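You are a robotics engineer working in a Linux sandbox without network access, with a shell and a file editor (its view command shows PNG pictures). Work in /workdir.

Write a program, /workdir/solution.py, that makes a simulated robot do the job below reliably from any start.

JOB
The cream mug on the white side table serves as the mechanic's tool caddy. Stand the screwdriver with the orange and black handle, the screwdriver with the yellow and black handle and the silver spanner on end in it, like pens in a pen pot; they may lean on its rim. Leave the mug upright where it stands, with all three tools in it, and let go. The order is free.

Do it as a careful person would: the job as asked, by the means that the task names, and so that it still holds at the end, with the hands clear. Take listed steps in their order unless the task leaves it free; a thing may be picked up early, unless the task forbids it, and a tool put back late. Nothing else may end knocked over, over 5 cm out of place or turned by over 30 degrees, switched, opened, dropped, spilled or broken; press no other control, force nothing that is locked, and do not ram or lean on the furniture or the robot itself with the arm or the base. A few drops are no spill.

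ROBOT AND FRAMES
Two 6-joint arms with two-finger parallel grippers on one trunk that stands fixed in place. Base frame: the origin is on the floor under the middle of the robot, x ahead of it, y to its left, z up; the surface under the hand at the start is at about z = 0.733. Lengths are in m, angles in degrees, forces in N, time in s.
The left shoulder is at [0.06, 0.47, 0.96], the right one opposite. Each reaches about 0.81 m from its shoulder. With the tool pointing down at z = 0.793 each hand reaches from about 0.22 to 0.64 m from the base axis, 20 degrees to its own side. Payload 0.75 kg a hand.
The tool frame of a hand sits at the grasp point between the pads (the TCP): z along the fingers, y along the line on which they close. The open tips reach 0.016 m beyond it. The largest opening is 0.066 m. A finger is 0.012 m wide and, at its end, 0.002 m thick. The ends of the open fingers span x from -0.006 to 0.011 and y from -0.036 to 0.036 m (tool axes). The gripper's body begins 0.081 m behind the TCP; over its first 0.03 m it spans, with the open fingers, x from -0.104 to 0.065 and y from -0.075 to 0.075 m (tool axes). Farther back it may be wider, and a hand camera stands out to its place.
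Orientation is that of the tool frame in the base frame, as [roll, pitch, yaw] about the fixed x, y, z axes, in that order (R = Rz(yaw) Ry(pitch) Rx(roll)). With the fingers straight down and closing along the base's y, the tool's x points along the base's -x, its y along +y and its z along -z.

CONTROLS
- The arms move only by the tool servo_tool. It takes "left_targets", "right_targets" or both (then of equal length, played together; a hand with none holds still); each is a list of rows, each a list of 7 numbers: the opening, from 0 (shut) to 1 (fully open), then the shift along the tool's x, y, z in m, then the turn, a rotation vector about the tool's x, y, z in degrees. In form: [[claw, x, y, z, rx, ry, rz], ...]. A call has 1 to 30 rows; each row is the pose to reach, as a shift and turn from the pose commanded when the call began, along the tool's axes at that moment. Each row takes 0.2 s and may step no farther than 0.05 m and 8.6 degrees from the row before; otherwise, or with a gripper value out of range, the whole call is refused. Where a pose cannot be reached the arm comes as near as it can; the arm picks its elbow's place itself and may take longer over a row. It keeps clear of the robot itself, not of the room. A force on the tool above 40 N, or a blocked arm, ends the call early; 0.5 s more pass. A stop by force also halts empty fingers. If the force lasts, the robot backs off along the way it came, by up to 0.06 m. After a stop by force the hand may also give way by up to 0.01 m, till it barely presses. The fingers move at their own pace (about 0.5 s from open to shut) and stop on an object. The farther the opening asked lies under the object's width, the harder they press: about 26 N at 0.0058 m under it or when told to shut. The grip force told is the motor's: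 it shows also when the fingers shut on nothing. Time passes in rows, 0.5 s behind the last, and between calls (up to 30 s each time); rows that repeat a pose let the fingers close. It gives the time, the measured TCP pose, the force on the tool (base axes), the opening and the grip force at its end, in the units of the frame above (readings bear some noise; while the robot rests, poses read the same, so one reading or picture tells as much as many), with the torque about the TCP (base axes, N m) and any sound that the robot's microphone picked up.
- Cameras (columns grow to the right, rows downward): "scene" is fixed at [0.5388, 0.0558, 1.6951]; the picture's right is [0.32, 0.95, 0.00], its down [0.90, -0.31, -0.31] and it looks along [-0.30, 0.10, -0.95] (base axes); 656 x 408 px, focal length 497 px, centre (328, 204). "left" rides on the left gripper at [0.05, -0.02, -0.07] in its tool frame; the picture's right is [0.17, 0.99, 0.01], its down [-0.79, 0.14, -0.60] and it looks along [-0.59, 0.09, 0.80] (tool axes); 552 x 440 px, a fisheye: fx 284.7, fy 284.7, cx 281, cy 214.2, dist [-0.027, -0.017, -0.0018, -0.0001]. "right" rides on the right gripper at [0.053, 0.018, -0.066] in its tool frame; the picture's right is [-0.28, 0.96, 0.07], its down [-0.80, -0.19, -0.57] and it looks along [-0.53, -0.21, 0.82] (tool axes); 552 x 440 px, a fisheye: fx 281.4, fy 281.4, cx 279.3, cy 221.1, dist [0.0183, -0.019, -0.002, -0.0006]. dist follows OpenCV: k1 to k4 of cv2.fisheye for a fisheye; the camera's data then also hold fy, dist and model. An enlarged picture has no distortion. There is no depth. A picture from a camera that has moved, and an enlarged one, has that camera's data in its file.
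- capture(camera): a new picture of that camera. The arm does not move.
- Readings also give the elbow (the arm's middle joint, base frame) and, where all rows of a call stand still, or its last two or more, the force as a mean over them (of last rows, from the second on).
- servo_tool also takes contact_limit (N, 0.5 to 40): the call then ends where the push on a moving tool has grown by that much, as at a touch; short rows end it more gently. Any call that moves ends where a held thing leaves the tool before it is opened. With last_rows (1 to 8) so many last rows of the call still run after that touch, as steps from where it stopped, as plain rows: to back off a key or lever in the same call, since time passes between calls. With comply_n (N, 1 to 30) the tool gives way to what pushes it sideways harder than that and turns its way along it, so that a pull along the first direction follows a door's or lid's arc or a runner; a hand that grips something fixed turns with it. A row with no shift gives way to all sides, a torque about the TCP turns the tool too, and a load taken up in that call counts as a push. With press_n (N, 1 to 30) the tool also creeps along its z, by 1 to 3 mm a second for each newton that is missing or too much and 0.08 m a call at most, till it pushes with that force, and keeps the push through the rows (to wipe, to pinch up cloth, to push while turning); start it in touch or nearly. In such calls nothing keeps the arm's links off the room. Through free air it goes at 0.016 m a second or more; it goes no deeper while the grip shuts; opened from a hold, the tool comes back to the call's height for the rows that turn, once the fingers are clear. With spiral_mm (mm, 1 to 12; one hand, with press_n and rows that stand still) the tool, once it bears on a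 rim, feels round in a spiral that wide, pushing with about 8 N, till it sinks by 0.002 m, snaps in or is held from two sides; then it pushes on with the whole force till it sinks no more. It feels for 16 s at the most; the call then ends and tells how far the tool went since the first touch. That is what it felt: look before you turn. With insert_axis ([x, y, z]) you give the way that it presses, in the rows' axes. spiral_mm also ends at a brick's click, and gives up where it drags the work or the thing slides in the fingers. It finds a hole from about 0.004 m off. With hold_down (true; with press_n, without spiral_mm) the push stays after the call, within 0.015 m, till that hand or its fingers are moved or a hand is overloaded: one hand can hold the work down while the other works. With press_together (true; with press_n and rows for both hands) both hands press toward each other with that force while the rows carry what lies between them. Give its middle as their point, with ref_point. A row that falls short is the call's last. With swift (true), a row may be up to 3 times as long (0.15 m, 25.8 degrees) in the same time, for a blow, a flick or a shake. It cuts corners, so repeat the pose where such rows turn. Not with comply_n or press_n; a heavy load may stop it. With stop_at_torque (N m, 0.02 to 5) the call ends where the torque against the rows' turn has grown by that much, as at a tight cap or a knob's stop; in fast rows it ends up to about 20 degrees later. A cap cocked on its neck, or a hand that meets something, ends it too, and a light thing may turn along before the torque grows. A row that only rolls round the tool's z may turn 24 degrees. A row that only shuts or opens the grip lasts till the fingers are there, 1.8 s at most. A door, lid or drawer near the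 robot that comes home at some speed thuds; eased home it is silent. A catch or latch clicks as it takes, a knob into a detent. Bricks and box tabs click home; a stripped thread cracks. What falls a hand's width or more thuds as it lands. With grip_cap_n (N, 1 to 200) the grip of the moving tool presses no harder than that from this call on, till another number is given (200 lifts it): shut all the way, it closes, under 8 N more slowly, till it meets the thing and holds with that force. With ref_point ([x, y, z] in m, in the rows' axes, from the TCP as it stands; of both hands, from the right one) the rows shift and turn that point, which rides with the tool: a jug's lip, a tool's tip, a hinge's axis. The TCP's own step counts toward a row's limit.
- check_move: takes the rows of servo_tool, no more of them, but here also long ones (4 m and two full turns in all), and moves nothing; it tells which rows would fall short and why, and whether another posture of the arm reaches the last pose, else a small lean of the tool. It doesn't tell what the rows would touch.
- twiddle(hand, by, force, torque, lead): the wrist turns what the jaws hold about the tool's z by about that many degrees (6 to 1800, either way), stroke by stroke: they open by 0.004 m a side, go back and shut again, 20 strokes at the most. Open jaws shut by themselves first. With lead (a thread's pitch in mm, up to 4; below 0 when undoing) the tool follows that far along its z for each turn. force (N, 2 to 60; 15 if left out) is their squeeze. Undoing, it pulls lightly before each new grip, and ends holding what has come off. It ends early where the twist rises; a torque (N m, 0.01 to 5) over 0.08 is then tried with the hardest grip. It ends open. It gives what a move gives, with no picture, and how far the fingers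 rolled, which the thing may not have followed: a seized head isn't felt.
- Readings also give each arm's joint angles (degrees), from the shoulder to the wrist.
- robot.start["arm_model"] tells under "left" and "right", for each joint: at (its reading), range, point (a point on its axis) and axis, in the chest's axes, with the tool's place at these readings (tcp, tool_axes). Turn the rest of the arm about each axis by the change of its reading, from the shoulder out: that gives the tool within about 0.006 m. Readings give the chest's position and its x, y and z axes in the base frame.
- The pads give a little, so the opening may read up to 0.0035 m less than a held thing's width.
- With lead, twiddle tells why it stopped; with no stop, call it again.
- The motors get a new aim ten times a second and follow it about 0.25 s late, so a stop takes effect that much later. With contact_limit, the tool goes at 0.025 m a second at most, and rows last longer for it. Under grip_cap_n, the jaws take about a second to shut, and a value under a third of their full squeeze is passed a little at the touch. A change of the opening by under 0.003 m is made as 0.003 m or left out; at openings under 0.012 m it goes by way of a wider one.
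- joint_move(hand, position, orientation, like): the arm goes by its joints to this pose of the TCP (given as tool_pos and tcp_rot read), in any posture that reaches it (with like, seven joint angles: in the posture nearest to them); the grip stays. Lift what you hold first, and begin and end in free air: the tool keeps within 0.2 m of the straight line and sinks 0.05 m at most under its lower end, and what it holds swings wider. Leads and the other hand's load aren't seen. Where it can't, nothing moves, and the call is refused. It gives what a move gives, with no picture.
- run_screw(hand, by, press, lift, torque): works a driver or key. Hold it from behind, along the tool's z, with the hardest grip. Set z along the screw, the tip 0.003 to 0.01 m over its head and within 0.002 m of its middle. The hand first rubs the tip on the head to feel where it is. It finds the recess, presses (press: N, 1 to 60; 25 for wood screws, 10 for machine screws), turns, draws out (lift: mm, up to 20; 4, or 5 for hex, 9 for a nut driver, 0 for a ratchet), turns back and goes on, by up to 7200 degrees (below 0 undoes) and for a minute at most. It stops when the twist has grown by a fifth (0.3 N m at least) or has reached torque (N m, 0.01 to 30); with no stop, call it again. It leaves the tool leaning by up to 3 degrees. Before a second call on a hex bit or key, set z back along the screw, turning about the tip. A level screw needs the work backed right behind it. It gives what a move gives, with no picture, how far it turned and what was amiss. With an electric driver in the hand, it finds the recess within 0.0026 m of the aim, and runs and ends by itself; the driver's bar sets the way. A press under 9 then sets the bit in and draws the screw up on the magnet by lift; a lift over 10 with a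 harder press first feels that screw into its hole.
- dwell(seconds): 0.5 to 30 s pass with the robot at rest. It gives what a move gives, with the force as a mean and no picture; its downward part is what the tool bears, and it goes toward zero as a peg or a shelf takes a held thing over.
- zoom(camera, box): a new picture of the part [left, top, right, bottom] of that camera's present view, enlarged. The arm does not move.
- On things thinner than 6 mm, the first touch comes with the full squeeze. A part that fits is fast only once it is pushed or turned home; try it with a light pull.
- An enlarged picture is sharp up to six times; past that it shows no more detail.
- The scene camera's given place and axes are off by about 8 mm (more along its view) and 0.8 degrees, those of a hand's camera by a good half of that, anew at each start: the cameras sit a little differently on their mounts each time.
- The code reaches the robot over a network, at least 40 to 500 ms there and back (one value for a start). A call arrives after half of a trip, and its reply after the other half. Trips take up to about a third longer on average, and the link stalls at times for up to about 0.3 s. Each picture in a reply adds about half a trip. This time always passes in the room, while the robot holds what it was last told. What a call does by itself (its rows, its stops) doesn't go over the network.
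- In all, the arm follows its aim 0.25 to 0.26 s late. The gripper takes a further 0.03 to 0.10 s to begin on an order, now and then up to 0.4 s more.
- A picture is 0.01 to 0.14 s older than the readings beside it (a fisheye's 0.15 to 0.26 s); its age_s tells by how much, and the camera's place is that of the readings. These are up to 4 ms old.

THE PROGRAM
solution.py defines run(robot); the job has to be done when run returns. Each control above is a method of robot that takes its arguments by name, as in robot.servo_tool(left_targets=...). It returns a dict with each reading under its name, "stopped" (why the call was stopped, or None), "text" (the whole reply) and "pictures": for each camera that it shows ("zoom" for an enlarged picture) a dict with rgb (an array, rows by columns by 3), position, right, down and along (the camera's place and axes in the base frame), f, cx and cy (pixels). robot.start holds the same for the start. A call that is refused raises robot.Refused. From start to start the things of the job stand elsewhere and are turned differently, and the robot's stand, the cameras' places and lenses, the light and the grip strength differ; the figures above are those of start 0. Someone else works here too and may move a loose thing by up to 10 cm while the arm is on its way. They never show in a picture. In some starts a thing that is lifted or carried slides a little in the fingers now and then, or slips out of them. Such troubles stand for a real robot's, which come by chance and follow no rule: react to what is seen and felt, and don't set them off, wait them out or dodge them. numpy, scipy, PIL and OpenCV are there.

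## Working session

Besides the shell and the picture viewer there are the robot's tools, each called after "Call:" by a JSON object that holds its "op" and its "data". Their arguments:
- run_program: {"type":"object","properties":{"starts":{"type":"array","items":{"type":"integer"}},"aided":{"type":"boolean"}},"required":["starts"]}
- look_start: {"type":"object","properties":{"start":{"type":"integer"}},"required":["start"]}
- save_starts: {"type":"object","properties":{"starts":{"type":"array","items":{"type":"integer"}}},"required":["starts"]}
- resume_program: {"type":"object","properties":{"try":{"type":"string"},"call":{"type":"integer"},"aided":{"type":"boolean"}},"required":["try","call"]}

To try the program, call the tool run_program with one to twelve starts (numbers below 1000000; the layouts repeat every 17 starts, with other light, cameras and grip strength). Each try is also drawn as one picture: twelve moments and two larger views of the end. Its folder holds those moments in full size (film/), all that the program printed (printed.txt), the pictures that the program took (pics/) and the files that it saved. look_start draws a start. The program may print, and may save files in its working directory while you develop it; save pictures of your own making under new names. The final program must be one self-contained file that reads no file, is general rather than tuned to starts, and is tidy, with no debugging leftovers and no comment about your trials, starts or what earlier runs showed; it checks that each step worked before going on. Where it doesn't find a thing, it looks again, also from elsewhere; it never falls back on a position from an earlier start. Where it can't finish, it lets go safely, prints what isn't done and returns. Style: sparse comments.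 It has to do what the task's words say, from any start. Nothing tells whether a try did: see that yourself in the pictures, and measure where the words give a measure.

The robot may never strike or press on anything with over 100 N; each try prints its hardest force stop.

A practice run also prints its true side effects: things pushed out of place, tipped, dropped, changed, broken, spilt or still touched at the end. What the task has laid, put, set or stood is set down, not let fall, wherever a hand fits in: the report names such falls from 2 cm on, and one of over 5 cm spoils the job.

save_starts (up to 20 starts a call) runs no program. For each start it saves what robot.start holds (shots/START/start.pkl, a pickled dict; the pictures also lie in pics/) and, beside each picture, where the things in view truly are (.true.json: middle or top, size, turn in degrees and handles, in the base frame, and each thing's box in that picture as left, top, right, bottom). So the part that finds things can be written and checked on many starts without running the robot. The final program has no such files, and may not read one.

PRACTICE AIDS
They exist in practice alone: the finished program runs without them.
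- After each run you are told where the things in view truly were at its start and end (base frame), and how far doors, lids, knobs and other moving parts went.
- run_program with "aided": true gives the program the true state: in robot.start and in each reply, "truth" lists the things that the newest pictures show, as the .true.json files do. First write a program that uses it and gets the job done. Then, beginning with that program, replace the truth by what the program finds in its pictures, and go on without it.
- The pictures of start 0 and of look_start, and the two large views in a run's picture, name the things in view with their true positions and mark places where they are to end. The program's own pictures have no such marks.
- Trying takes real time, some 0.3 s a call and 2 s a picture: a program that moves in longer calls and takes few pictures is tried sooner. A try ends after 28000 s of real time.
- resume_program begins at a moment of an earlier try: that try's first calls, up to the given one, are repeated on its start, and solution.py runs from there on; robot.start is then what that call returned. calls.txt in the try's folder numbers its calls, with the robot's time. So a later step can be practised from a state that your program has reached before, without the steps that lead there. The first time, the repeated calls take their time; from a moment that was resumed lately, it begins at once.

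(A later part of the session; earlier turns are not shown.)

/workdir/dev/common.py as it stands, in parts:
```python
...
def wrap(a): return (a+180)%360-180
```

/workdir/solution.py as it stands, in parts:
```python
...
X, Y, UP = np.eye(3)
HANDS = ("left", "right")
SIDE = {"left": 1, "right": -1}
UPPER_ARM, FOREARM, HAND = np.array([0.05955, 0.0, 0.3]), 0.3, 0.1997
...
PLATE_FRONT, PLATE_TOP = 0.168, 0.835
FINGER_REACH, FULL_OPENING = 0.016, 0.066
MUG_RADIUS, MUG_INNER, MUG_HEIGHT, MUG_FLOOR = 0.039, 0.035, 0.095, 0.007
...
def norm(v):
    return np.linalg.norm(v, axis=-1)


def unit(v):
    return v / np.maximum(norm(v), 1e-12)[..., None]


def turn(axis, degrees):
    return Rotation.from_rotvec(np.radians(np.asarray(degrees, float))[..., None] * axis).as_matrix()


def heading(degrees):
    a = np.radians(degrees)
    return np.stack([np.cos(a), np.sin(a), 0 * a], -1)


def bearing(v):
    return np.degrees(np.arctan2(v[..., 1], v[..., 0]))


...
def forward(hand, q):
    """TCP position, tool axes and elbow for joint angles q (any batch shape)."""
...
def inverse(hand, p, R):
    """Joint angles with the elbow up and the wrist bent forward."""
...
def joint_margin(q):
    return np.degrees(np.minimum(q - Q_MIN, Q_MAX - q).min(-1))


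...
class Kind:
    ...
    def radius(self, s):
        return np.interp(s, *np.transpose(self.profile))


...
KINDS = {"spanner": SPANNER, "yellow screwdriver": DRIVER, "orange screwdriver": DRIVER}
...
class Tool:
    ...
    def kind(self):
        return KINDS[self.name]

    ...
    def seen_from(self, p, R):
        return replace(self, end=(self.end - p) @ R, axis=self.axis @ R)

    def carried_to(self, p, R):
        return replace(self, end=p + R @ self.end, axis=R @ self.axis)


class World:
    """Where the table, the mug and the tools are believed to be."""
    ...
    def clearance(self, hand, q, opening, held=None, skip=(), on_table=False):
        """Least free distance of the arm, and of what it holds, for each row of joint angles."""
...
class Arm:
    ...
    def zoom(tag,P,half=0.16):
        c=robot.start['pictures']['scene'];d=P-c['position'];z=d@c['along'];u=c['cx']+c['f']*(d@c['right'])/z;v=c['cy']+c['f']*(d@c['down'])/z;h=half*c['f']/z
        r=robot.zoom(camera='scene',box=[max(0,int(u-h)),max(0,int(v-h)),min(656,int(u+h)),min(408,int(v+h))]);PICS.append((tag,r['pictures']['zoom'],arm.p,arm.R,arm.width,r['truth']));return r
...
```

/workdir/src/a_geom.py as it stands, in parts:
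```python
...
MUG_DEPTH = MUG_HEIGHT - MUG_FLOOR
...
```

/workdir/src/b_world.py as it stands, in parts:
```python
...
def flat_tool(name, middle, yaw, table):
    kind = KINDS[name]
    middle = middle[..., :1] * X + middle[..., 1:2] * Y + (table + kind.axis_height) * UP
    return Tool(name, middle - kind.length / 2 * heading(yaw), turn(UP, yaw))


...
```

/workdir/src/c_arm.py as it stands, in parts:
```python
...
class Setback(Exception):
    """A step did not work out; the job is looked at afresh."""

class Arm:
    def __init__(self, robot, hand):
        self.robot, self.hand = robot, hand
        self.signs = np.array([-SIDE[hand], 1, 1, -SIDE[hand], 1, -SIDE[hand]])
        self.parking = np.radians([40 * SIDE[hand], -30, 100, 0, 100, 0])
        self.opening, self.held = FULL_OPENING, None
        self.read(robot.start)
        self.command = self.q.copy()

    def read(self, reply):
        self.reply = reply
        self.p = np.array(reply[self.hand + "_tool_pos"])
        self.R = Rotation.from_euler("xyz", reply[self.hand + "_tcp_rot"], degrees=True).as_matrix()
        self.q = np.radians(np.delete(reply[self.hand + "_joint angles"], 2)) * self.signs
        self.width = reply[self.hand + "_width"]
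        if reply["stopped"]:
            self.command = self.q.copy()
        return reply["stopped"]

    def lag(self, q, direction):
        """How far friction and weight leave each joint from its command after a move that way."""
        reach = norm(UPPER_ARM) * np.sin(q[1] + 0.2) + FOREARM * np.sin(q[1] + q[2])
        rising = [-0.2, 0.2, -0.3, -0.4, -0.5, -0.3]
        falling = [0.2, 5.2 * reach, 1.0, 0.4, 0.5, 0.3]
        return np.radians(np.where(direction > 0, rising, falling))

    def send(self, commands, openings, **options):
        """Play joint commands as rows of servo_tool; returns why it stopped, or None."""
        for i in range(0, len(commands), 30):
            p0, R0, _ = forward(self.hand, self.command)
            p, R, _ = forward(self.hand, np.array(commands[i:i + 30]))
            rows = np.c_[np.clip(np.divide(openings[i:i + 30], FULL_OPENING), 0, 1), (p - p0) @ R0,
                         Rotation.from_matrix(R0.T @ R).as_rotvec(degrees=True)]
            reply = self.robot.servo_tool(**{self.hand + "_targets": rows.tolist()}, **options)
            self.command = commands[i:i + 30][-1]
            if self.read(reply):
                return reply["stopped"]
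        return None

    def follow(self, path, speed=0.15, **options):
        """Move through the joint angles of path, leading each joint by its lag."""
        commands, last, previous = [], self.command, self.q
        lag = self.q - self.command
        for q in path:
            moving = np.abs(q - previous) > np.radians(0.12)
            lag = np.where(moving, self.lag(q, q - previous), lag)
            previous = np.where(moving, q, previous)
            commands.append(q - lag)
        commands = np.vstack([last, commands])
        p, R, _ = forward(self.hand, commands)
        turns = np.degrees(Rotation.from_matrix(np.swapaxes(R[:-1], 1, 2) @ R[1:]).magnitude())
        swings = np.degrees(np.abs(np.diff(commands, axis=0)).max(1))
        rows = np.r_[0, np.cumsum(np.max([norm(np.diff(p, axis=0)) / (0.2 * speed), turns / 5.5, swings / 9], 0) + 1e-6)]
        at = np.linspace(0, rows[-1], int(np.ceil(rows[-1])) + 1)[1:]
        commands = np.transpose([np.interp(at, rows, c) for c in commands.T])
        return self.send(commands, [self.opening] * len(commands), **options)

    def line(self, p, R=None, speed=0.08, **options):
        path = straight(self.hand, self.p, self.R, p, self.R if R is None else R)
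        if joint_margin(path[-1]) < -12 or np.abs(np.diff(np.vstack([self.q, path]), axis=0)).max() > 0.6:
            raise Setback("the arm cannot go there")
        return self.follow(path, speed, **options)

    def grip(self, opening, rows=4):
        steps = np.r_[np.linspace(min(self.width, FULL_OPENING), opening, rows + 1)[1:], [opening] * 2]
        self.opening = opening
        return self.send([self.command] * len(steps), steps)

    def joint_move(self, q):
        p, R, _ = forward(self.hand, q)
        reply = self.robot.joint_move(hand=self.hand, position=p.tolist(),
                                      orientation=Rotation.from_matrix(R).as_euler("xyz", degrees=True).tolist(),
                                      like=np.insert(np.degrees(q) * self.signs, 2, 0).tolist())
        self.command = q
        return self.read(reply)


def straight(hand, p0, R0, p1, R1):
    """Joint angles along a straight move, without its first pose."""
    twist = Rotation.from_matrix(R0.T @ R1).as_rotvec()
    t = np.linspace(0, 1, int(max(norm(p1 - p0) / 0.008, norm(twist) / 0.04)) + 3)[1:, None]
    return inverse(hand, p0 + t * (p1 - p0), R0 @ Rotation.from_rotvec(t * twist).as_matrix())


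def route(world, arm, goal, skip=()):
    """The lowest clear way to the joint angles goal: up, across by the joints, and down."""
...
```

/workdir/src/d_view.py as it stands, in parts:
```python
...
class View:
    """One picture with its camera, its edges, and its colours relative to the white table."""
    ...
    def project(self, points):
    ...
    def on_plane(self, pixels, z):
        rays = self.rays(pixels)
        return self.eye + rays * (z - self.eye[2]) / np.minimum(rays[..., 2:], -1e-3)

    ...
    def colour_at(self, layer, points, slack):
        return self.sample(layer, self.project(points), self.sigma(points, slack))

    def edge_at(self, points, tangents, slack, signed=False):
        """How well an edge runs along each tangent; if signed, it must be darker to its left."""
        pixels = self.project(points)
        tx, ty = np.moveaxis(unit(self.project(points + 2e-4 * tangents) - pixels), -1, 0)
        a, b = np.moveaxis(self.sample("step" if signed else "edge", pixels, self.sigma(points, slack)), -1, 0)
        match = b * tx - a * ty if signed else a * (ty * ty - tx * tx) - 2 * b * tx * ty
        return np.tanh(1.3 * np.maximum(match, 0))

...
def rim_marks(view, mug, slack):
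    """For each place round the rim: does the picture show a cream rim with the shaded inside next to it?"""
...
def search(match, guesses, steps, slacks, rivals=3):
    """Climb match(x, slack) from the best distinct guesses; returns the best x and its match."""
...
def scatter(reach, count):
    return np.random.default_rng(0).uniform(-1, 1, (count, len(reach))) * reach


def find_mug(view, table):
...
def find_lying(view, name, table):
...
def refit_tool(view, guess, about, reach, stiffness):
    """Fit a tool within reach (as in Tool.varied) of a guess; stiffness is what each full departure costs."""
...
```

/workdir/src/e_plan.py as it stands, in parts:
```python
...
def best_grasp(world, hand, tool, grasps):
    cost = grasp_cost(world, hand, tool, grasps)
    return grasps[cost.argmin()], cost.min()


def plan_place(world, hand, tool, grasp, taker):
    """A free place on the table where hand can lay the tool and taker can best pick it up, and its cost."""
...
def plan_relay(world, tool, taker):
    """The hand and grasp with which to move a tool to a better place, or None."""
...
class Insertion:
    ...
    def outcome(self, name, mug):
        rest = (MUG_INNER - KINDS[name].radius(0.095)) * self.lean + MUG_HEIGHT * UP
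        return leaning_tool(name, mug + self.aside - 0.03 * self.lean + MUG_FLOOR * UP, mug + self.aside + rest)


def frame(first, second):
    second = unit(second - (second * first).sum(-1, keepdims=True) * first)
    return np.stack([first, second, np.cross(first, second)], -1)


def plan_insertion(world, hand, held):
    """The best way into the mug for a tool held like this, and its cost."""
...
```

```bash
cd /workdir && python - <<'E'
s=open('src/c_arm.py').read()
a=s.index('class Arm:');b=s.index('def straight(')
s=s[:a]+'''class Arm:
    def __init__(self, robot, hand):
        self.robot, self.hand = robot, hand
        self.signs = np.array([-SIDE[hand], 1, 1, -SIDE[hand], 1, -SIDE[hand]])
        self.parking = np.radians([40 * SIDE[hand], -30, 100, 0, 100, 0])
        self.opening, self.held = FULL_OPENING, None
        self.read(robot.start)
        self.command = self.q
        self.camera = (robot.start["pictures"][hand]["position"] - self.p) @ self.R

    def read(self, reply):
        self.p = np.array(reply[self.hand + "_tool_pos"])
        self.R = Rotation.from_euler("xyz", reply[self.hand + "_tcp_rot"], degrees=True).as_matrix()
        self.q = np.radians(np.delete(reply[self.hand + "_joint angles"], 2)) * self.signs
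        self.width = reply[self.hand + "_width"]
        if reply["stopped"]:
            self.command = self.q - (joint_lag(self.q, 1) + joint_lag(self.q, -1)) / 2
        return reply["stopped"]

    def send(self, commands, openings, **options):
        """Play joint commands as rows of servo_tool; returns why it stopped, or None."""
        for i in range(0, len(commands), 30):
            p0, R0, _ = forward(self.hand, self.command)
            p, R, _ = forward(self.hand, np.array(commands[i:i + 30]))
            rows = np.c_[np.clip(np.divide(openings[i:i + 30], FULL_OPENING), 0, 1), (p - p0) @ R0,
                         Rotation.from_matrix(R0.T @ R).as_rotvec(degrees=True)]
            self.command = commands[i:i + 30][-1]
            stopped = self.read(self.robot.servo_tool(**{self.hand + "_targets": rows.tolist()}, **options))
            if stopped:
                return stopped
        return None

    def follow(self, path, speed=0.2, **options):
        """Move through the joint angles of path, leading each joint by its lag."""
        commands, previous, lag = [self.command], self.q, self.q - self.command
        for q in path:
            moving = np.abs(q - previous) > np.radians(0.12)
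            lag = np.where(moving, joint_lag(q, q - previous), lag)
            previous = np.where(moving, q, previous)
            commands.append(q - lag)
        commands = np.array(commands)
        p, R, _ = forward(self.hand, commands)
        shifts = norm(np.diff(p, axis=0))
        turns = np.degrees(Rotation.from_matrix(np.swapaxes(R[:-1], 1, 2) @ R[1:]).magnitude())
        swings = np.degrees(np.abs(np.diff(commands, axis=0)).max(1))
        rows = np.r_[0, np.cumsum(np.max([shifts / (0.2 * speed), turns / 7, swings / 10], 0) + 1e-6)]
        at = np.linspace(0, rows[-1], int(np.ceil(rows[-1])) + 1)[1:]
        commands = np.transpose([np.interp(at, rows, c) for c in commands.T])
        stopped = self.send(commands, [self.opening] * len(commands), **options)
        if not stopped:
            self.command = self.command + 0.7 * (self.q - path[-1])
        return stopped

    def line(self, p, R=None, speed=0.08, **options):
        path = straight(self.hand, self.p, self.R, p, self.R if R is None else R)
        if joint_margin(path[-1]) < -12 or np.abs(np.diff(np.vstack([self.q, path]), axis=0)).max() > 0.6:
            raise Setback("the arm cannot go there")
        return self.follow(path, speed, **options)

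    def grip(self, opening, rows=3):
        steps = np.r_[np.linspace(min(self.width, FULL_OPENING), opening, rows + 1)[1:], [opening] * 2]
        self.opening = opening
        return self.send([self.command] * len(steps), steps)

    def joint_move(self, q):
        p, R, _ = forward(self.hand, q)
        reply = self.robot.joint_move(hand=self.hand, position=p.tolist(),
                                      orientation=Rotation.from_matrix(R).as_euler("xyz", degrees=True).tolist(),
                                      like=np.insert(np.degrees(q) * self.signs, 2, 0).tolist())
        self.command = q
        return self.read(reply)


def joint_lag(q, direction):
    """How far friction and weight leave each joint from its command after a move that way."""
    reach = norm(UPPER_ARM) * np.sin(q[1] + 0.2) + FOREARM * np.sin(q[1] + q[2])
    rising = [-0.2, 0.2, -0.3, -0.4, -0.5, -0.3]
    falling = [0.2, 5.2 * reach, 1.0, 0.4, 0.5, 0.3]
    return np.radians(np.where(direction > 0, rising, falling))


'''+s[b:]
open('src/c_arm.py','w').write(s)
s=open('src/d_view.py').read()
s=s.rstrip()+'''


def find_handle(view, mug):
    """The way the mug's handle points, or None."""
    out = heading(np.arange(0, 360, 4))[:, None]
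    across = np.cross(UP, out)
    crest = mug + np.array([0.046, 0.053, 0.06, 0.067])[:, None] * out + 0.076 * UP
    sides = sum(view.edge_at(crest + side * across, out, 0.0015) for side in (0.006, -0.006)) / 2
    beside = sum(view.colour_at("cream", crest + side * across, 0.0015) for side in (0.014, -0.014)) / 2
    match = (view.colour_at("cream", crest, 0.0015) * (sides + 1 - beside) / 2).mean(1)
    return out[match.argmax(), 0] if match.max() > 0.25 else None


class MugFix:
    """The mug's place and the hand's true tilt against its readings, from looks at several heights."""

    def __init__(self, mug):
        self.state = np.r_[mug, 0, 0, 0]
        self.spread = np.diag([0.02, 0.02, 0.01, 0.05, 0.05, 0.05]) ** 2

    def look(self, view, tcp):
        self.spread += np.diag([0.002, 0.002, 0.002, 0.01, 0.01, 0.01]) ** 2
        rim = self.state[:3] + MUG_HEIGHT * UP
        model = np.c_[np.eye(3), np.cross(np.eye(3), rim - tcp)]
        noise = 0.0015 ** 2 * np.eye(3) + 0.03 ** 2 * np.outer(rim - view.eye, rim - view.eye)
        expected, spread = model @ self.state, model @ self.spread @ model.T + noise
        scale = np.linalg.cholesky(spread)

        def match(x, slack):
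            return rim_marks(view, expected + x, slack).mean(-1) - 0.008 * norm(x @ np.linalg.inv(scale).T) ** 2

        surprise, value = search(match, scatter(np.full(3, 3.5), 6000) @ scale.T, [0.003] * 3, [0.003, 0.0015, 0.001])
        if value > 0.1:
            gain = self.spread @ model.T @ np.linalg.inv(spread)
            self.state = self.state + gain @ surprise
            self.spread = self.spread - gain @ model @ self.spread
        self.last = expected, surprise, value
        return value > 0.1

    def pose(self, way, held, above_rim):
        return self.state[:3] + way.tcp(held, above_rim), Rotation.from_rotvec(-self.state[3:]).as_matrix() @ way.R


'''
open('src/d_view.py','w').write(s)
E
cat > src/f_job.py <<'E'
# ---------------------------------------------------------------- the job

class Job:
    def __init__(self, robot):
        self.robot, self.world = robot, World()
        self.arms = {hand: Arm(robot, hand) for hand in HANDS}
        self.whites = {}

    def view(self, camera, over_table=False):
        view = View(self.robot.capture(camera=camera)["pictures"][camera], None if over_table else self.whites[camera])
        self.whites[camera] = view.white
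        return view

    def close_up(self, camera, view, middle, radius):
        half = radius * view.focal[0] / norm(middle - view.eye)
        centre = np.clip(view.project(middle), half, view.size - half)
        box = [int(v) for v in (*(centre - half), *(centre + half))]
        return View(self.robot.zoom(camera=camera, box=box)["pictures"]["zoom"], view.white)

    def check(self, stopped):
        if stopped:
            raise Setback(stopped)

    def travel(self, arm, q):
        self.check(arm.follow(route(self.world, arm, q)))

    def park(self):
        for arm in self.arms.values():
            if np.abs(arm.q - arm.parking).max() > 0.15:
                self.travel(arm, arm.parking)

    def survey(self):
        world = self.world
        self.park()
        world.overview = view = self.view("scene", over_table=True)
        mug, value = find_mug(view, world.height)
        if value < 0.3:
            raise Setback("the mug is not in sight")
        world.mug = view.on_plane(view.project(mug + MUG_HEIGHT * UP), world.height + MUG_HEIGHT) - MUG_HEIGHT * UP
        near = self.close_up("scene", view, mug + 0.11 * UP, 0.12)
        world.mug_handle = find_handle(near, mug)
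        world.lying = {}
        for name in KINDS:
            tool, value = find_lying(view, name, world.height)
            if value > 0.6 and name not in world.standing:
                world.lying[name] = flat_tool(name, tool.at(tool.kind.length / 2), bearing(tool.axis), world.height)

    def touch_down(self, arm, p, R, down):
        """Lower the hand till it bears lightly on the table, which it should meet at p."""
        for limit in (8, 14):
            arm.line(p + 0.016 * down, R, speed=0.02, contact_limit=limit)
            if (p - arm.p) @ down < 0.006:
                break
        return (p - arm.p) @ down

    def pick(self, arm, tool, grasp):
        world, name = self.world, tool.name
        p, R = grasp.pose(tool, 0.07)
        hovers = inverse(arm.hand, p + np.arange(0, 0.13, 0.02)[:, None] * UP, R)
        room = world.clearance(arm.hand, hovers, FULL_OPENING, skip=[name])
        arm.opening = FULL_OPENING
        self.travel(arm, hovers[np.where(joint_margin(hovers) > -3, np.minimum(room, 0.04), -1).argmax()])

        reach = np.array([0.045, 0.045, 0.025, 10, 7])
        for above in (0.02 + 1.4 * tool.kind.axis_height, 0.012 + 1.2 * tool.kind.axis_height):
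            view = self.view(arm.hand, over_table=reach[0] > 0.02)
            seen, value = refit_tool(view, tool, grasp.station, reach, np.array([0.02, 0.02, 0.03, 0.02, 0.05]))
            if value < 0.42:
                raise Setback(f"the {name} is not where it was")
            yaw = bearing(seen.axis)
            tool = Tool(name, seen.at(grasp.station) - grasp.station * heading(yaw), turn(UP, yaw))
            arm.opening = tool.kind.opening if reach[0] < 0.02 else FULL_OPENING
            level = max((arm.p - grasp.pose(tool)[0])[2] - 0.015, above)
            if level > 0.06:
                self.check(arm.line(*grasp.pose(tool, level)))
            self.check(arm.line(*grasp.pose(tool, above)))
            reach = np.array([0.014, 0.014, 0.01, 5, 7])

        up = tool.axes @ grasp.back
        if self.touch_down(arm, *grasp.pose(tool), -up) > 0.014:
            raise Setback(f"the fingers did not get round the {name}")
        arm.grip(0.0, rows=5)
        if abs(arm.width - 2 * tool.kind.radius(grasp.station)) > 0.007:
            raise Setback(f"the fingers missed the {name}")
        held = seen.seen_from(arm.p, arm.R)
        axes = frame(unit(held.axis * [1, 0, 1]), np.sign(held.axes[1, 1]) * Y)
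        arm.held = Tool(name, held.at(grasp.station) * [1, 0, 1] - grasp.station * axes[:, 0], axes)
        arm.grasp = grasp
        del world.lying[name]

        overhang = PLATE_FRONT + 0.025 - min(tool.end[0], tool.tip[0])
        if overhang > 0:
            self.check(arm.line(arm.p + 0.012 * UP))
            self.check(arm.line(arm.p + overhang * X))
        self.check(arm.line(arm.p + 0.05 * UP))
        self.look_at_held(arm, self.view(arm.hand))

    def look_at_held(self, arm, view, stiffness=0.03):
        reach = np.array([0.015, 0.005, 0.008, 4, 12])
        seen, value = refit_tool(view, arm.held.carried_to(arm.p, arm.R), arm.grasp.station, reach, np.full(5, stiffness))
        if value > 0.4:
            arm.held = seen.seen_from(arm.p, arm.R)
        return value > 0.4

    def lay_down(self, arm, taker):
        world, grasp = self.world, arm.grasp
        place, _ = plan_place(world, arm.hand, arm.held.carried_to(arm.p, arm.R), grasp, taker)
        if place is None:
            raise Setback("there is no room on the table")
        self.travel(arm, inverse(arm.hand, *grasp.pose(place, 0.06)))
        p, R = grasp.pose(place)
        self.check(arm.line(p + 0.028 * UP, R))
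        for limit in (8, 12):
            arm.line(p - 0.035 * UP, R, speed=0.02, contact_limit=limit)
        arm.grip(place.kind.opening)
        arm.held, world.lying[place.name] = None, place
        self.check(arm.line(arm.p + 0.06 * place.axes @ grasp.back))

    def insert(self, arm):
        world, name = self.world, arm.held.name
        way, cost = plan_insertion(world, arm.hand, arm.held)
        if not np.isfinite(cost):
            raise Setback("the mug is out of reach")
        fix = MugFix(world.mug)
        p, R = fix.pose(way, arm.held, LOOKS[0])
        slit = R @ np.cross(UP, arm.camera + 0.01 * X)
        sideways = unit(R[:, 1] * [1, 1, 0])
        shift = slit @ (world.mug + MUG_HEIGHT * UP - p - R @ arm.camera) / (slit @ sideways)
        lookouts = inverse(arm.hand, p + np.linspace(shift, 0, 8)[:, None] * sideways, R)
        self.travel(arm, lookouts[np.minimum(joint_margin(lookouts), 3).argmax()])

        view = self.view(arm.hand)
        self.close_up(arm.hand, view, world.mug + MUG_HEIGHT * UP, 0.1)
        self.look_at_held(arm, view, 0.1)
        if not fix.look(view, arm.p):
            raise Setback("the mug is not where it was")
        self.check(arm.line(*fix.pose(way, arm.held, LOOKS[0] - 0.01)))
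        for above in LOOKS[1:]:
            self.check(arm.line(*fix.pose(way, arm.held, above), speed=0.05))
            view = self.view(arm.hand)
            self.close_up(arm.hand, view, fix.state[:3] + MUG_HEIGHT * UP, 0.06)
            self.look_at_held(arm, view, 0.1)
            fix.look(view, arm.p)
            self.check(arm.line(*fix.pose(way, arm.held, above - 0.006), speed=0.04))
        arm.line(*fix.pose(way, arm.held, -MUG_DEPTH - 0.002), speed=0.025, contact_limit=12)
        self.view(arm.hand)
        arm.grip(min(arm.width + 0.03, FULL_OPENING), rows=8)
        arm.held, world.standing[name] = None, way.outcome(name, world.mug)
        self.view(arm.hand)
        self.check(arm.line(arm.p - 0.06 * arm.R[:, 2], speed=0.05))
        self.view(arm.hand)

    def advance(self):
        """Put the next tool into the mug, or move it to where it can be picked up for that."""
        world = self.world
        if not world.lying:
            raise Setback("a tool is not in sight")
        tool = next(iter(world.lying.values()))
        usual = tool.seen_from(*DIRECT[tool.kind][0].pose(tool))
        into_mug = {hand: plan_insertion(world, hand, usual)[1] for hand in HANDS}
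        grasps = {hand: best_grasp(world, hand, tool, DIRECT[tool.kind]) for hand in HANDS}
        taker = min(HANDS, key=lambda hand: into_mug[hand] + min(grasps[hand][1], 1.5))
        grasp, cost = grasps[taker]
        if cost > 2:
            relay_cost, hand, relay_grasp = plan_relay(world, tool, taker)
            if relay_cost < cost:
                self.pick(self.arms[hand], tool, relay_grasp)
                return self.lay_down(self.arms[hand], taker)
        if not np.isfinite(cost):
            raise Setback(f"the {tool.name} is out of reach")
        self.pick(self.arms[taker], tool, grasp)
        self.insert(self.arms[taker])

    def recover(self):
        for arm in self.arms.values():
            if arm.held is not None and arm.width < 0.005:
                arm.held = None
            if arm.held is not None:
                arm.line(arm.p + 0.1 * UP)
                self.lay_down(arm, arm.hand)
            elif arm.p[2] < self.world.height + 0.06:
                arm.grip(0.055)
                arm.line(arm.p + 0.06 * UP)

    def work(self):
        for arm in self.arms.values():
            arm.joint_move(arm.parking)
        for _ in range(9):
            try:
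                self.recover()
                self.survey()
                if len(self.world.standing) == len(KINDS):
                    break
                self.advance()
            except (Setback, self.robot.Refused) as trouble:
                print("Setback:", trouble)


def run(robot):
    Job(robot).work()
E
cat > dev/wrap.py <<'E'


# ======== development instrumentation
import pickle,time,inspect,traceback,functools
np.set_printoptions(precision=4,suppress=True,linewidth=200)
LOG=open('log.txt','w');REC=[];ST={'clock':0,'truth':None,'job':None,'F':None}
def log(*a): print('%6.1f'%ST['clock'],*a,file=LOG,flush=True)
def mm(v): return np.round(np.asarray(v)*1000,1)
def where():
    return '/'.join(f.function for f in inspect.stack(0)[::-1] if f.function in vars(Job) and f.function not in('work','advance','view','check'))
def show_truth(T):
    mug=[t for t in T if t['name']=='rod pot']
    if not mug: return
    m=np.array(mug[0]['top']);o='      TRUE mug %s'%mm(m)
    for t in T:
        if t['name'] in('rod pot','mug'): continue
        c=np.array(t['centre'])
        if norm(c[:2]-m[:2])<0.16 and c[2]>m[2]+0.025:
            if 'screw' in t['name']: d=unit(c-np.array(t['handles'][0]));L=0.102
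            else: d=-(heading(t['yaw'])*np.cos(np.radians(t['tilt']))+UP*np.sin(np.radians(t['tilt'])));L=0.087
            o+=' | %s tip %s lean %.0f to %.0f'%(t['name'][:3],mm(c+L*d-m).round().astype(int),np.degrees(np.arccos(-d[2])),bearing(-d))
    log(o)
class Proxy:
    def __init__(s,r): s._r=r;s.start=r.start;s.Refused=r.Refused
    def __getattr__(s,k):
        f=getattr(s._r,k)
        def g(**kw):
            r=f(**kw)
            if r.get('clock') is not None: ST['clock']=r['clock']
            T=r.pop('truth',None)
            if k in('capture','zoom'):
                job=ST['job'];arm=job.arms.get(kw['camera']);pic=dict(next(iter(r['pictures'].values())))
                pic['rgb']=cv2.imencode('.png',pic['rgb'])[1]
                REC.append(dict(i=len(REC),tag=where(),kind=k,cam=kw['camera'],pic=pic,truth=T,clock=ST['clock'],white=job.whites.get(kw['camera']),
                    arm=arm and dict(p=arm.p,R=arm.R,q=arm.q,width=arm.width,held=arm.held and (arm.held.name,arm.held.end,arm.held.axes)),
                    mug=job.world.mug,standing={n:(t.end,t.axes) for n,t in job.world.standing.items()},fits=[]))
                log('  pic',len(REC)-1,REC[-1]['tag'],k,kw['camera'])
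                if T and k=='capture' and 'pick' not in REC[-1]['tag']: show_truth(T)
            else:
                ST['F']=r
                if r.get('stopped'): log('  STOP',k,r['stopped'][:150])
            return r
        return g
def patch(owner,name,after=None,before=None):
    f=owner[name] if isinstance(owner,dict) else getattr(owner,name)
    def g(*a,**k):
        if before: before(*a,**k)
        r=f(*a,**k)
        if after: after(r,*a,**k)
        return r
    if isinstance(owner,dict): owner[name]=g
    else: setattr(owner,name,g)
def desc(g):
    z=g.R[:,2];return 's%.3f %s pitch %.0f roll %.0f sw %.0f'%(g.station,'A' if g.R[0,0]<0 else 'B',np.degrees(np.arcsin(z[0])),np.degrees(np.arctan2(z[1],-z[2])),np.degrees(np.arcsin(g.R[0,1])))
def a_line(r,arm,p,R=None,**k): log('  line',arm.hand,mm(p),'err',mm(arm.p-p),'q',np.degrees(arm.q).round().astype(int),'F',ST['F'][arm.hand+'_wrist_force'],'w',arm.width)
patch(Arm,'line',a_line)
patch(Arm,'grip',lambda r,arm,*a,**k:log('  grip',a,arm.width,'z',mm(arm.p[2])))
patch(Job,'travel',lambda r,job,arm,q,*a,**k:log('  travel',arm.hand,np.degrees(q).round().astype(int),'err',mm(arm.p-forward(arm.hand,q)[0]),'w',arm.width))
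def a_refit(r,view,guess,about,*a,**k):
    t,v=r[:2];REC[-1]['fits'].append(('tool',t.name,t.end,t.axes,v,guess.end,guess.axes));A=REC[-1]['arm']
    h=t.seen_from(A['p'],A['R']) if A else t
    log('    fit %s %.2f'%(t.name[:6],v),'moved',mm((t.at(about)-guess.at(about))@guess.axes),'hand',mm(h.at(about)),'tip',mm(h.tip))
patch(globals(),'refit_tool',a_refit)
def a_lying(r,view,name,*a): t,v=r;REC[-1]['fits'].append(('tool',t.name,t.end,t.axes,v,None,None));log('    lying %s %.2f'%(name[:6],v),mm(t.at(t.kind.length/2)),'%.0f'%bearing(t.axis))
patch(globals(),'find_lying',a_lying)
patch(globals(),'find_mug',lambda r,*a,**k:(REC[-1]['fits'].append(('mug',r[0],r[1],None)),log('    mug %.2f'%r[1],mm(r[0]))))
patch(globals(),'find_handle',lambda r,*a:log('    handle',r is not None and round(bearing(r))))
def a_look(r,fix,*a):
    e,s,v=fix.last;REC[-1]['fits'].append(('mug',e+s,v,e));log('    rim %.2f'%v,'surprise',mm(s),'mug',mm(fix.state[:3]),'tilt',np.degrees(fix.state[3:]).round(1))
patch(MugFix,'look',a_look)
patch(Job,'pick',before=lambda job,arm,t,g:log('PICK',arm.hand,t.name,desc(g)))
patch(Job,'lay_down',before=lambda job,arm,*a:log('LAY',arm.hand))
patch(Job,'insert',before=lambda job,arm,*a:log('INSERT',arm.hand))
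patch(Job,'survey',before=lambda job,*a:log('SURVEY'))
patch(globals(),'plan_insertion',lambda r,w,h,*a:'insert' in where() and log('  way cost %.1f az %.0f lean %.0f'%(r[1],bearing(r[0].R[:,2]),bearing(r[0].lean)),'entry tip',mm(r[0].tip(0.02)-0.007*UP),'seated tip',mm(r[0].tip(-MUG_DEPTH)-0.007*UP)))
patch(Setback,'__init__',before=lambda s,*a:log('SETBACK',*a,where()))
patch(Job,'__init__',lambda r,job,*a:ST.update(job=job))
run0=run
def run(robot):
    t0=time.time()
    try: run0(Proxy(robot))
    except BaseException: log(traceback.format_exc());raise
    finally: pickle.dump(REC,open('log.pkl','wb'));log('real',round(time.time()-t0))
E
cat > dev/build.sh <<'E'
#!/bin/bash
cd /workdir
python - "$1" <<'P'
import glob,sys
s='\n\n\n'.join(open(f).read().strip() for f in sorted(glob.glob('src/*.py')))+'\n'
if sys.argv[1]!='final': s+=open('dev/wrap.py').read()
open('solution.py','w').write(s);compile(s,'solution.py','exec');print(len(s.splitlines()),'lines')
P
E
chmod +x dev/build.sh; dev/build.sh dev; df -h /workdir | tail -1
```

```text
1110 lines
/dev/vda        252G  1.6G   80G   2% /
```

Call:
{"op": "run_program", "data": {"starts": [4,9,14,8], "aided": true}}

```text
start 4: the program ran to its end; ended at 159 s after 99 calls; force stops 0; side effects: none; picture: runs/006_start4/film.png
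truly, at the start (base frame, m): cross screwdriver middle [0.226, 0.106, 0.752], turned 178.0 degrees; rod pot top [0.273, 0.28, 0.744], turned -95.0 degrees; cross screwdriver middle [0.379, 0.027, 0.752], turned -80.0 degrees; spanner middle [0.455, 0.448, 0.741], turned -165.0 degrees; mug middle [0.271, 0.262, 0.784], turned -95.0 degrees
truly, at the end (base frame, m): cross screwdriver middle [0.292, 0.273, 0.835], turned 135.0 degrees; rod pot top [0.273, 0.279, 0.744], turned -91.0 degrees; cross screwdriver middle [0.265, 0.297, 0.833], turned -43.0 degrees; spanner middle [0.257, 0.265, 0.817], turned -138.0 degrees

start 9: the program ran to its end; ended at 179 s after 106 calls; force stops 0; side effects: none; picture: runs/006_start9/film.png
truly, at the start (base frame, m): cross screwdriver middle [0.296, -0.032, 0.744], turned -117.0 degrees; rod pot top [0.549, 0.093, 0.736], turned 51.0 degrees; cross screwdriver middle [0.481, -0.091, 0.744], turned -35.0 degrees; spanner middle [0.418, 0.246, 0.733], turned 121.0 degrees; mug middle [0.56, 0.107, 0.776], turned 51.0 degrees
truly, at the end (base frame, m): cross screwdriver middle [0.532, 0.084, 0.827], turned 64.0 degrees; cross screwdriver middle [0.544, 0.129, 0.825], turned -72.0 degrees; spanner middle [0.57, 0.095, 0.809], turned 5.0 degrees
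Setback: the spanner is not where it was

start 14: the program ran to its end; ended at 299 s after 151 calls; force stops 0; side effects: the hand isn't clear of screwdriver; picture: runs/006_start14/film.png
truly, at the start (base frame, m): cross screwdriver middle [0.349, -0.056, 0.755], turned -88.0 degrees; rod pot top [0.338, 0.249, 0.747], turned 137.0 degrees; cross screwdriver middle [0.539, -0.004, 0.755], turned 41.0 degrees; spanner middle [0.518, 0.192, 0.744], turned 151.0 degrees; mug middle [0.325, 0.261, 0.787], turned 137.0 degrees
truly, at the end (base frame, m): cross screwdriver middle [0.353, 0.237, 0.837], turned 127.0 degrees; rod pot top [0.338, 0.249, 0.747], turned 137.0 degrees; cross screwdriver middle [0.531, -0.007, 0.755], turned 38.0 degrees; spanner middle [0.327, 0.23, 0.82], turned -128.0 degrees; mug middle [0.325, 0.261, 0.787], turned 137.0 degrees
Setback: the fingers did not get round the orange screwdriver
Setback: the fingers did not get round the orange screwdriver
Setback: the fingers did not get round the orange screwdriver
Setback: stopped in row 5 (right hand): the held thing left the tool; the commanded pose is now the measured one
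Setback: the fingers did not get round the orange screwdriver
Setback: the fingers did not get round the orange screwdriver
Setback: the fingers did not get round the orange screwdriver

start 8: the program ran to its end; ended at 277 s after 144 calls; force stops 0; side effects: none; picture: runs/006_start8/film.png
truly, at the start (base frame, m): cross screwdriver middle [0.32, 0.052, 0.746], turned -47.0 degrees; rod pot top [0.49, 0.22, 0.738], turned -11.0 degrees; cross screwdriver middle [0.469, -0.092, 0.746], turned -93.0 degrees; spanner middle [0.488, 0.429, 0.735], turned 86.0 degrees; mug middle [0.508, 0.217, 0.778], turned -11.0 degrees
truly, at the end (base frame, m): cross screwdriver middle [0.507, 0.213, 0.828], turned 144.0 degrees; rod pot top [0.49, 0.22, 0.738], turned -11.0 degrees; cross screwdriver middle [0.491, 0.241, 0.827], turned -123.0 degrees; spanner middle [0.484, 0.199, 0.811], turned -120.0 degrees
Setback: the spanner is not where it was
Setback: the fingers did not get round the orange screwdriver
Setback: stopped in row 4 (left hand): the held thing left the tool; the commanded pose is now the measured one
Setback: the fingers did not get round the orange screwdriver
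```

View /workdir/runs/006_start4/film.png

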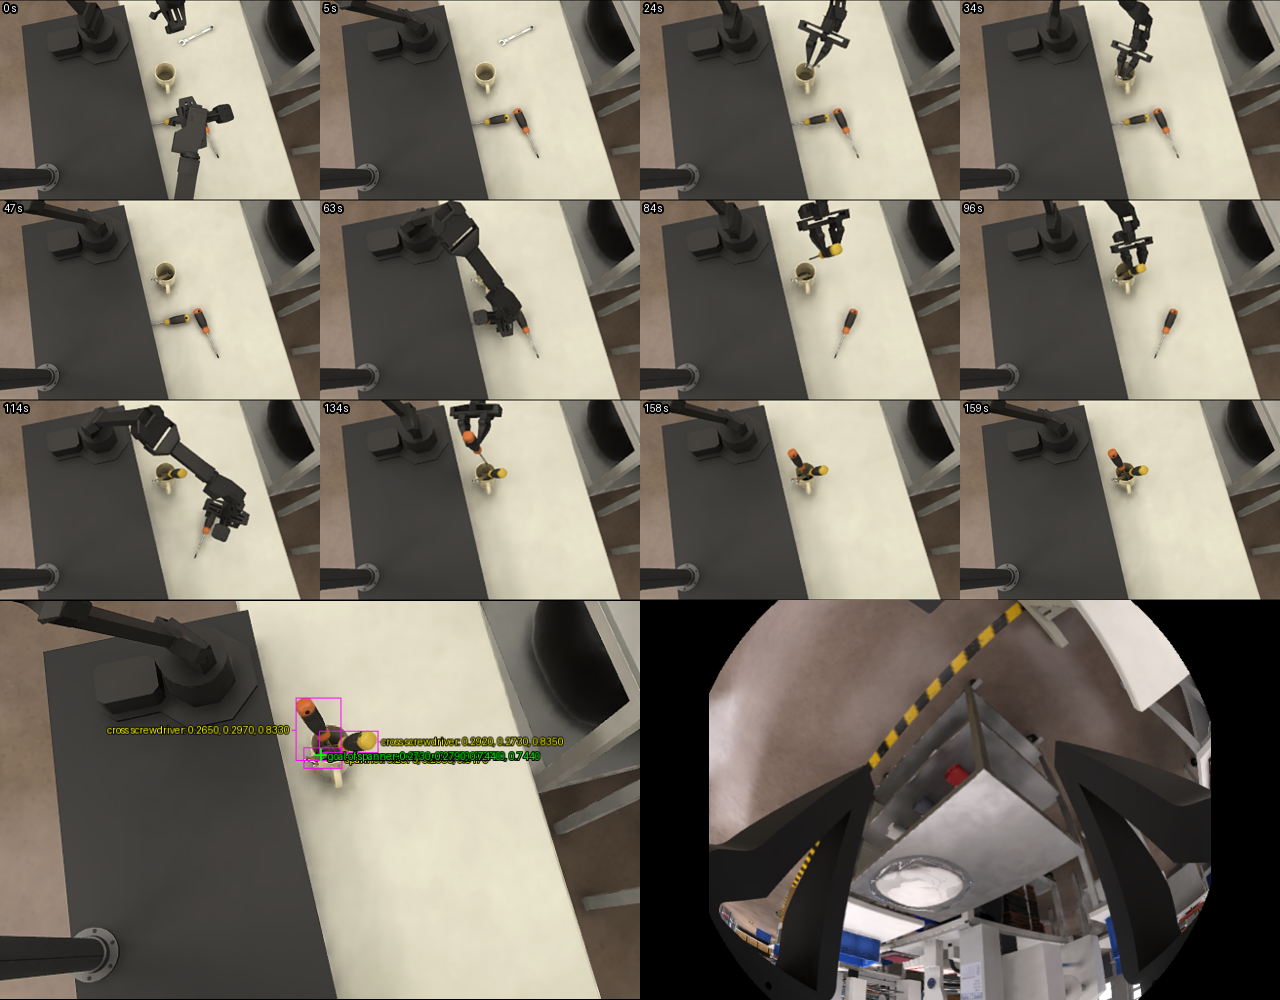

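```bash
cd /workdir; cut -c1-210 runs/006_start4/log.txt | head -120; tail -qn1 runs/006*/log.txt
```

```text
   5.1 SURVEY
   5.1   pic 0 survey capture scene
   5.1       TRUE mug [273. 280. 744.]
   5.1     mug 0.85 [290.7 268.1 732.3]
   5.1   pic 1 survey/close_up zoom scene
   5.1     handle -96
   5.1     lying spanne 0.76 [475.7 432.7 732.2] 15
   5.1     lying yellow 0.72 [245.2  98.7 723.1] 177
   5.1     lying orange 0.82 [396.4  17.8 727.9] -82
   5.1 PICK left spanner s0.055 A pitch 6 roll 0 sw 0
   9.9   travel left [ -8  18 116   4  41 -25] err [0.4 0.9 0.4] w 0.066
   9.9   pic 2 pick capture left
   9.9     fit spanne 0.60 moved [-20.   18.5   5.8] hand [27.4 17.6 74.8] tip [-90.3  17.8  92.3]
  11.9   line left [419.4 437.1 781.2] err [0.6 0.1 0.4] q [ -6  20 123   4  31 -25] F [5.3, -2.0, 6.6] w 0.066
  11.9   pic 3 pick capture left
  11.9     fit spanne 0.70 moved [ 3.   3.9 -4.6] hand [ 1.1  3.9 43.5] tip [-117.1    2.5   57.2]
  13.6   line left [421.3 441.6 767.8] err [ 2.3 -0.2  0.7] q [ -5  23 122   3  29 -22] F [-10.9, 0.1, 5.4] w 0.036
  15.9   STOP servo_tool stopped in row 8 (left hand): the force on the tool changed by as much as was asked; the commanded pose now lies on the row's line, as far along as th
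  15.9   line left [421.3 441.6 735. ] err [ 3.4  2.3 18.6] q [ -5  26 122   4  26 -23] F [-5.6, 0.1, 1.5] w 0.0358
  18.5   grip (0.0,) 0.0138 z 753.7
  20.1   line left [424.8 443.9 803.7] err [-0.2  1.  -0.7] q [ -5  18 121   4  36 -23] F [-3.5, 1.4, -10.5] w 0.0138
  20.1   pic 4 pick capture left
  20.1     fit spanne 0.70 moved [ 0.2 -2.1  1. ] hand [ 4.1 -2.1 14.1] tip [-114.2    0.1   27.2]
  20.1 INSERT left
  20.1   way cost 0.1 az -126 lean -145 entry tip [  1.6   1.1 108. ] seated tip [17.2 12.   0. ]
  23.8   travel left [-18   2 110 -55  94 -53] err [-4.4  0.3 -3.1] w 0.0138
  23.8   pic 5 insert capture left
  23.8       TRUE mug [273. 280. 744.] | spa tip [ 35 -24 180] lean 28 to -132
  23.8   pic 6 insert/close_up zoom left
  23.8     fit spanne 0.62 moved [-1.8 -0.6  1.8] hand [ 5.6 -2.7 12.2] tip [-112.4   -0.5   27.1]
  23.8     rim 0.39 surprise [  1.4 -24.   -9.2] mug [291.9 250.1 728.4] tilt [1.7 0.1 0.1]
  26.2   line left [ 259.8  235.8 1032.9] err [-1.  -0.1 -1.8] q [-17  -3 120 -56  92 -48] F [12.9, -3.7, 0.2] w 0.0138
  28.8   line left [259.8 235.8 952.9] err [3.2 0.1 1.2] q [-17   7 125 -57  84 -35] F [3.5, 0.6, 5.0] w 0.0138
  28.8   pic 7 insert capture left
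  28.8       TRUE mug [273. 280. 744.] | spa tip [  8 -18  86] lean 25 to -136
  28.8   pic 8 insert/close_up zoom left
  28.8     fit spanne 0.68 moved [ 1.4 -0.1 -0.1] hand [ 4.3 -2.8 12.5] tip [-113.9   -0.1   26.6]
  28.8     rim 0.36 surprise [ -0.7  10.2 -27.4] mug [292.2 266.2 713.6] tilt [ 4.8 -0.3 -1.1]
  31.4   line left [260.5 251.5 933.2] err [-0.5 -1.1 -0.3] q [-13  10 129 -58  83 -27] F [3.2, -1.5, 5.2] w 0.0138
  33.4   line left [268.3 256.9 879.2] err [ 1.9 -0.6  0.8] q [-12  20 128 -58  79 -18] F [-11.2, 2.6, 3.5] w 0.0138
  33.4   pic 9 insert capture left
  33.4       TRUE mug [273. 280. 744.] | spa tip [11 -4 13] lean 22 to -140
  33.4   pic 10 insert/close_up zoom left
  33.4     fit spanne 0.73 moved [-0.2  0.5 -0. ] hand [ 4.5 -2.3 12.5] tip [-113.6    0.7   27. ]
  33.4     rim 0.21 surprise [5.1 5.6 0.9] mug [298.3 273.2 714.6] tilt [ 6.4 -1.9 -0.2]
  35.6   line left [276.1 264.4 874.3] err [-0.8  0.9  1.3] q [-10  23 126 -57  82 -16] F [-11.5, -0.3, 2.8] w 0.0138
  37.4   STOP servo_tool stopped in row 5 (left hand): the force on the tool changed by as much as was asked; the commanded pose now lies on the row's line, as far along as th
  37.4   line left [282.2 268.6 830.3] err [-4.9 -5.6 36.8] q [-10  25 126 -58  81 -16] F [0.1, -1.5, -3.5] w 0.0138
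  37.4   pic 11 insert capture left
  37.4       TRUE mug [273. 280. 744.] | spa tip [14  0  1] lean 20 to -139
  40.6   grip (0.0438,) 0.0436 z 865.3
  40.6   pic 12 insert capture left
  40.6       TRUE mug [273. 280. 744.] | spa tip [24 18  2] lean 36 to -140
  43.2   line left [308.9 309.6 889.3] err [1.3 1.8 0.6] q [ -1  23 120 -50  88 -19] F [-3.7, -1.4, -9.0] w 0.0436
  43.2   pic 13 insert capture left
  43.2       TRUE mug [273. 280. 744.] | spa tip [24 18  2] lean 36 to -140
  43.2 SURVEY
  46.8   travel left [ 40 -30 100   0 100   0] err [-2.  -2.3 -0.2] w 0.0436
  46.8   pic 14 survey capture scene
  46.8       TRUE mug [273. 280. 744.] | spa tip [24 18  2] lean 36 to -140
  46.8     mug 0.75 [291.1 267.7 733.4]
  46.8   pic 15 survey/close_up zoom scene
  46.8     handle -96
  46.8     lying spanne 0.41 [705.4 428.7 737. ] 88
  46.8     lying yellow 0.72 [245.   98.5 724.2] 177
  46.8     lying orange 0.82 [396.4  17.9 728. ] -82
  46.8 PICK left yellow screwdriver s0.047 A pitch 13 roll 0 sw 0
  56.5   travel left [-53  34  88 -11  67 135] err [ 2.1  1.7 -2.3] w 0.0656
  56.5   pic 16 pick capture left
  56.5     fit yellow 0.77 moved [22.  -6.3  6.1] hand [-10.1  -4.8  67.3] tip [-162.7   -9.9  103.9]
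  58.5   line left [278.7 103.3 798.2] err [ 0.2 -0.3  0.5] q [-55  34  94 -11  61 136] F [10.6, -14.9, -5.1] w 0.0656
  58.5   pic 17 pick capture left
  58.5     fit yellow 0.84 moved [-1.1 -0.6 -0.7] hand [10.4 -0.8 43.7] tip [-142.6   -0.4   79. ]
  60.3   line left [279.8 103.8 786.3] err [ 0.3  1.  -1.7] q [-54  36  94 -12  60 136] F [-0.3, -1.5, 4.8] w 0.0548
  63.1   STOP servo_tool stopped in row 10 (left hand): the force on the tool changed by as much as was asked; the commanded pose now lies on the row's line, as far along as t
  63.1   line left [279.8 103.8 739.7] err [-0.2 -0.1 19.7] q [-54  39  94 -12  56 138] F [4.5, -5.4, 3.5] w 0.054
  65.5   grip (0.0,) 0.0316 z 759.4
  66.7   line left [280.  103.9 771.4] err [-0.5  1.9 -2.5] q [-54  38  94 -12  58 137] F [4.6, -6.4, -9.8] w 0.0316
  68.4   line left [349.8 105.8 768.9] err [ 1.5  0.3 -1.1] q [-48  45  80  -9  66 141] F [-13.6, 14.5, 2.9] w 0.0316
  70.2   line left [351.3 106.1 817.8] err [-0.7  1.3 -0.4] q [-48  39  80  -9  72 140] F [-1.9, 2.0, -9.3] w 0.0316
  70.2   pic 18 pick capture left
  70.2     fit yellow 0.84 moved [-3.  -1.1  1.8] hand [ 3.1 -1.1  3.2] tip [-148.9   -2.    42.7]
  70.2 INSERT left
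  70.2   way cost 0.4 az -87 lean -50 entry tip [  5.6   7.3 108. ] seated tip [-6.6 21.9  0. ]
  80.7   travel left [ -8   0 103 -60  74 -97] err [-1.9 -0.6 -3. ] w 0.0316
  80.7   pic 19 insert capture left
  80.7       TRUE mug [273. 280. 744.] | cro tip [ 90  27 188] lean 30 to -54 | spa tip [24 18  2] lean 36 to -140
  80.7   pic 20 insert/close_up zoom left
  80.7     fit yellow 0.78 moved [ 0.3 -0.2  0.3] hand [ 2.7 -1.2  2.9] tip [-148.9   -2.5   43.8]
  80.7     rim 0.66 surprise [5.7 1.9 9. ] mug [296.  268.6 737. ] tilt [-0.2 -0.3  0.1]
  83.8   line left [ 335.4  237.7 1078.6] err [ 1.9 -0.2 -0.5] q [-13 -14 120 -61  68 -98] F [13.1, -1.7, 3.0] w 0.0316
  86.3   line left [335.4 237.7 998.6] err [-1.2 -0.4  1.3] q [-14  -8 130 -68  60 -82] F [2.3, 1.4, 5.1] w 0.0316
  86.3   pic 21 insert capture left
  86.3       TRUE mug [273. 280. 744.] | cro tip [  8  14 106] lean 29 to -55 | spa tip [24 18  2] lean 36 to -140
  86.3   pic 22 insert/close_up zoom left
  86.3     fit yellow 0.72 moved [ 1.  -0.4 -1.2] hand [ 2.1 -1.7  4.4] tip [-150.1   -2.8   42.8]
  86.3     rim 0.51 surprise [-0.7  3.9  7.7] mug [292.7 274.2 741.7] tilt [ 0.2  0.6 -1.2]
  88.5   line left [331.4 242.6 997.9] err [ 0.2  0.3 -1.6] q [-13  -9 132 -69  60 -80] F [14.2, -2.3, -1.7] w 0.0316
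  90.8   line left [325.2 249.9 943.9] err [-1.3  0.3  3.2] q [-12  -4 138 -76  57 -67] F [2.9, -0.6, 5.9] w 0.0316
  90.8   pic 23 insert capture left
  90.8       TRUE mug [273. 280. 744.] | cro tip [-6 24 53] lean 29 to -54 | spa tip [24 18  2] lean 36 to -140
  90.8   pic 24 insert/close_up zoom left
  90.8     fit yellow 0.77 moved [ 0.1  0.5 -0.2] hand [ 2.  -1.2  4.5] tip [-150.1   -2.3   43.3]
  90.8     rim 0.44 surprise [1.8 4.3 5.3] mug [293.1 279.9 744.6] tilt [ 1.4  0.7 -0.7]
  93.1   line left [325.5 256.8 940.9] err [-1.6 -1.   2.8] q [ -9  -2 138 -76  60 -63] F [2.5, -2.3, 5.2] w 0.0316
  95.8   line left [320.7 262.5 896.9] err [ 3.4  0.9 -0.2] q [ -8   6 141 -82  58 -50] F [5.5, -0.5, 7.6] w 0.0316
  95.8   pic 25 insert capture left
  95.8       TRUE mug [273. 280. 744.] | cro tip [-9 34  5] lean 28 to -53 | spa tip [24 18  2] lean 36 to -140
  99.2   grip (0.0616,) 0.0616 z 893.4
  99.2   pic 26 insert capture left
  99.2       TRUE mug [273. 279. 744.] | cro tip [-23  34   7] lean 35 to -50 | spa tip [24 18  2] lean 36 to -137
 101.9   line left [318.2 315.7 924.3] err [-1.6  0.  -2. ] q [  4   0 142 -70  66 -56] F [-3.3, -2.4, -10.0] w 0.0616
 101.9   pic 27 insert capture left
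 101.9       TRUE mug [273. 279. 744.] | cro tip [-23  34   7] lean 35 to -50 | spa tip [24 18  2] lean 36 to -137
 101.9 SURVEY
 106.3   travel left [ 40 -30 100   0 100   0] err [-1.5 -0.2  1.2] w 0.0616
 106.3   pic 28 survey capture scene
 106.3       TRUE mug [273. 279. 744.] | cro tip [-23  34   7] lean 35 to -50 | spa tip [24 18  2] lean 36 to -137
 106.3     mug 0.59 [291.1 265.1 735. ]
 106.3   pic 29 survey/close_up zoom scene
 299.0 real 480
 157.6 real 312
 275.5 real 481
 177.6 real 342
```

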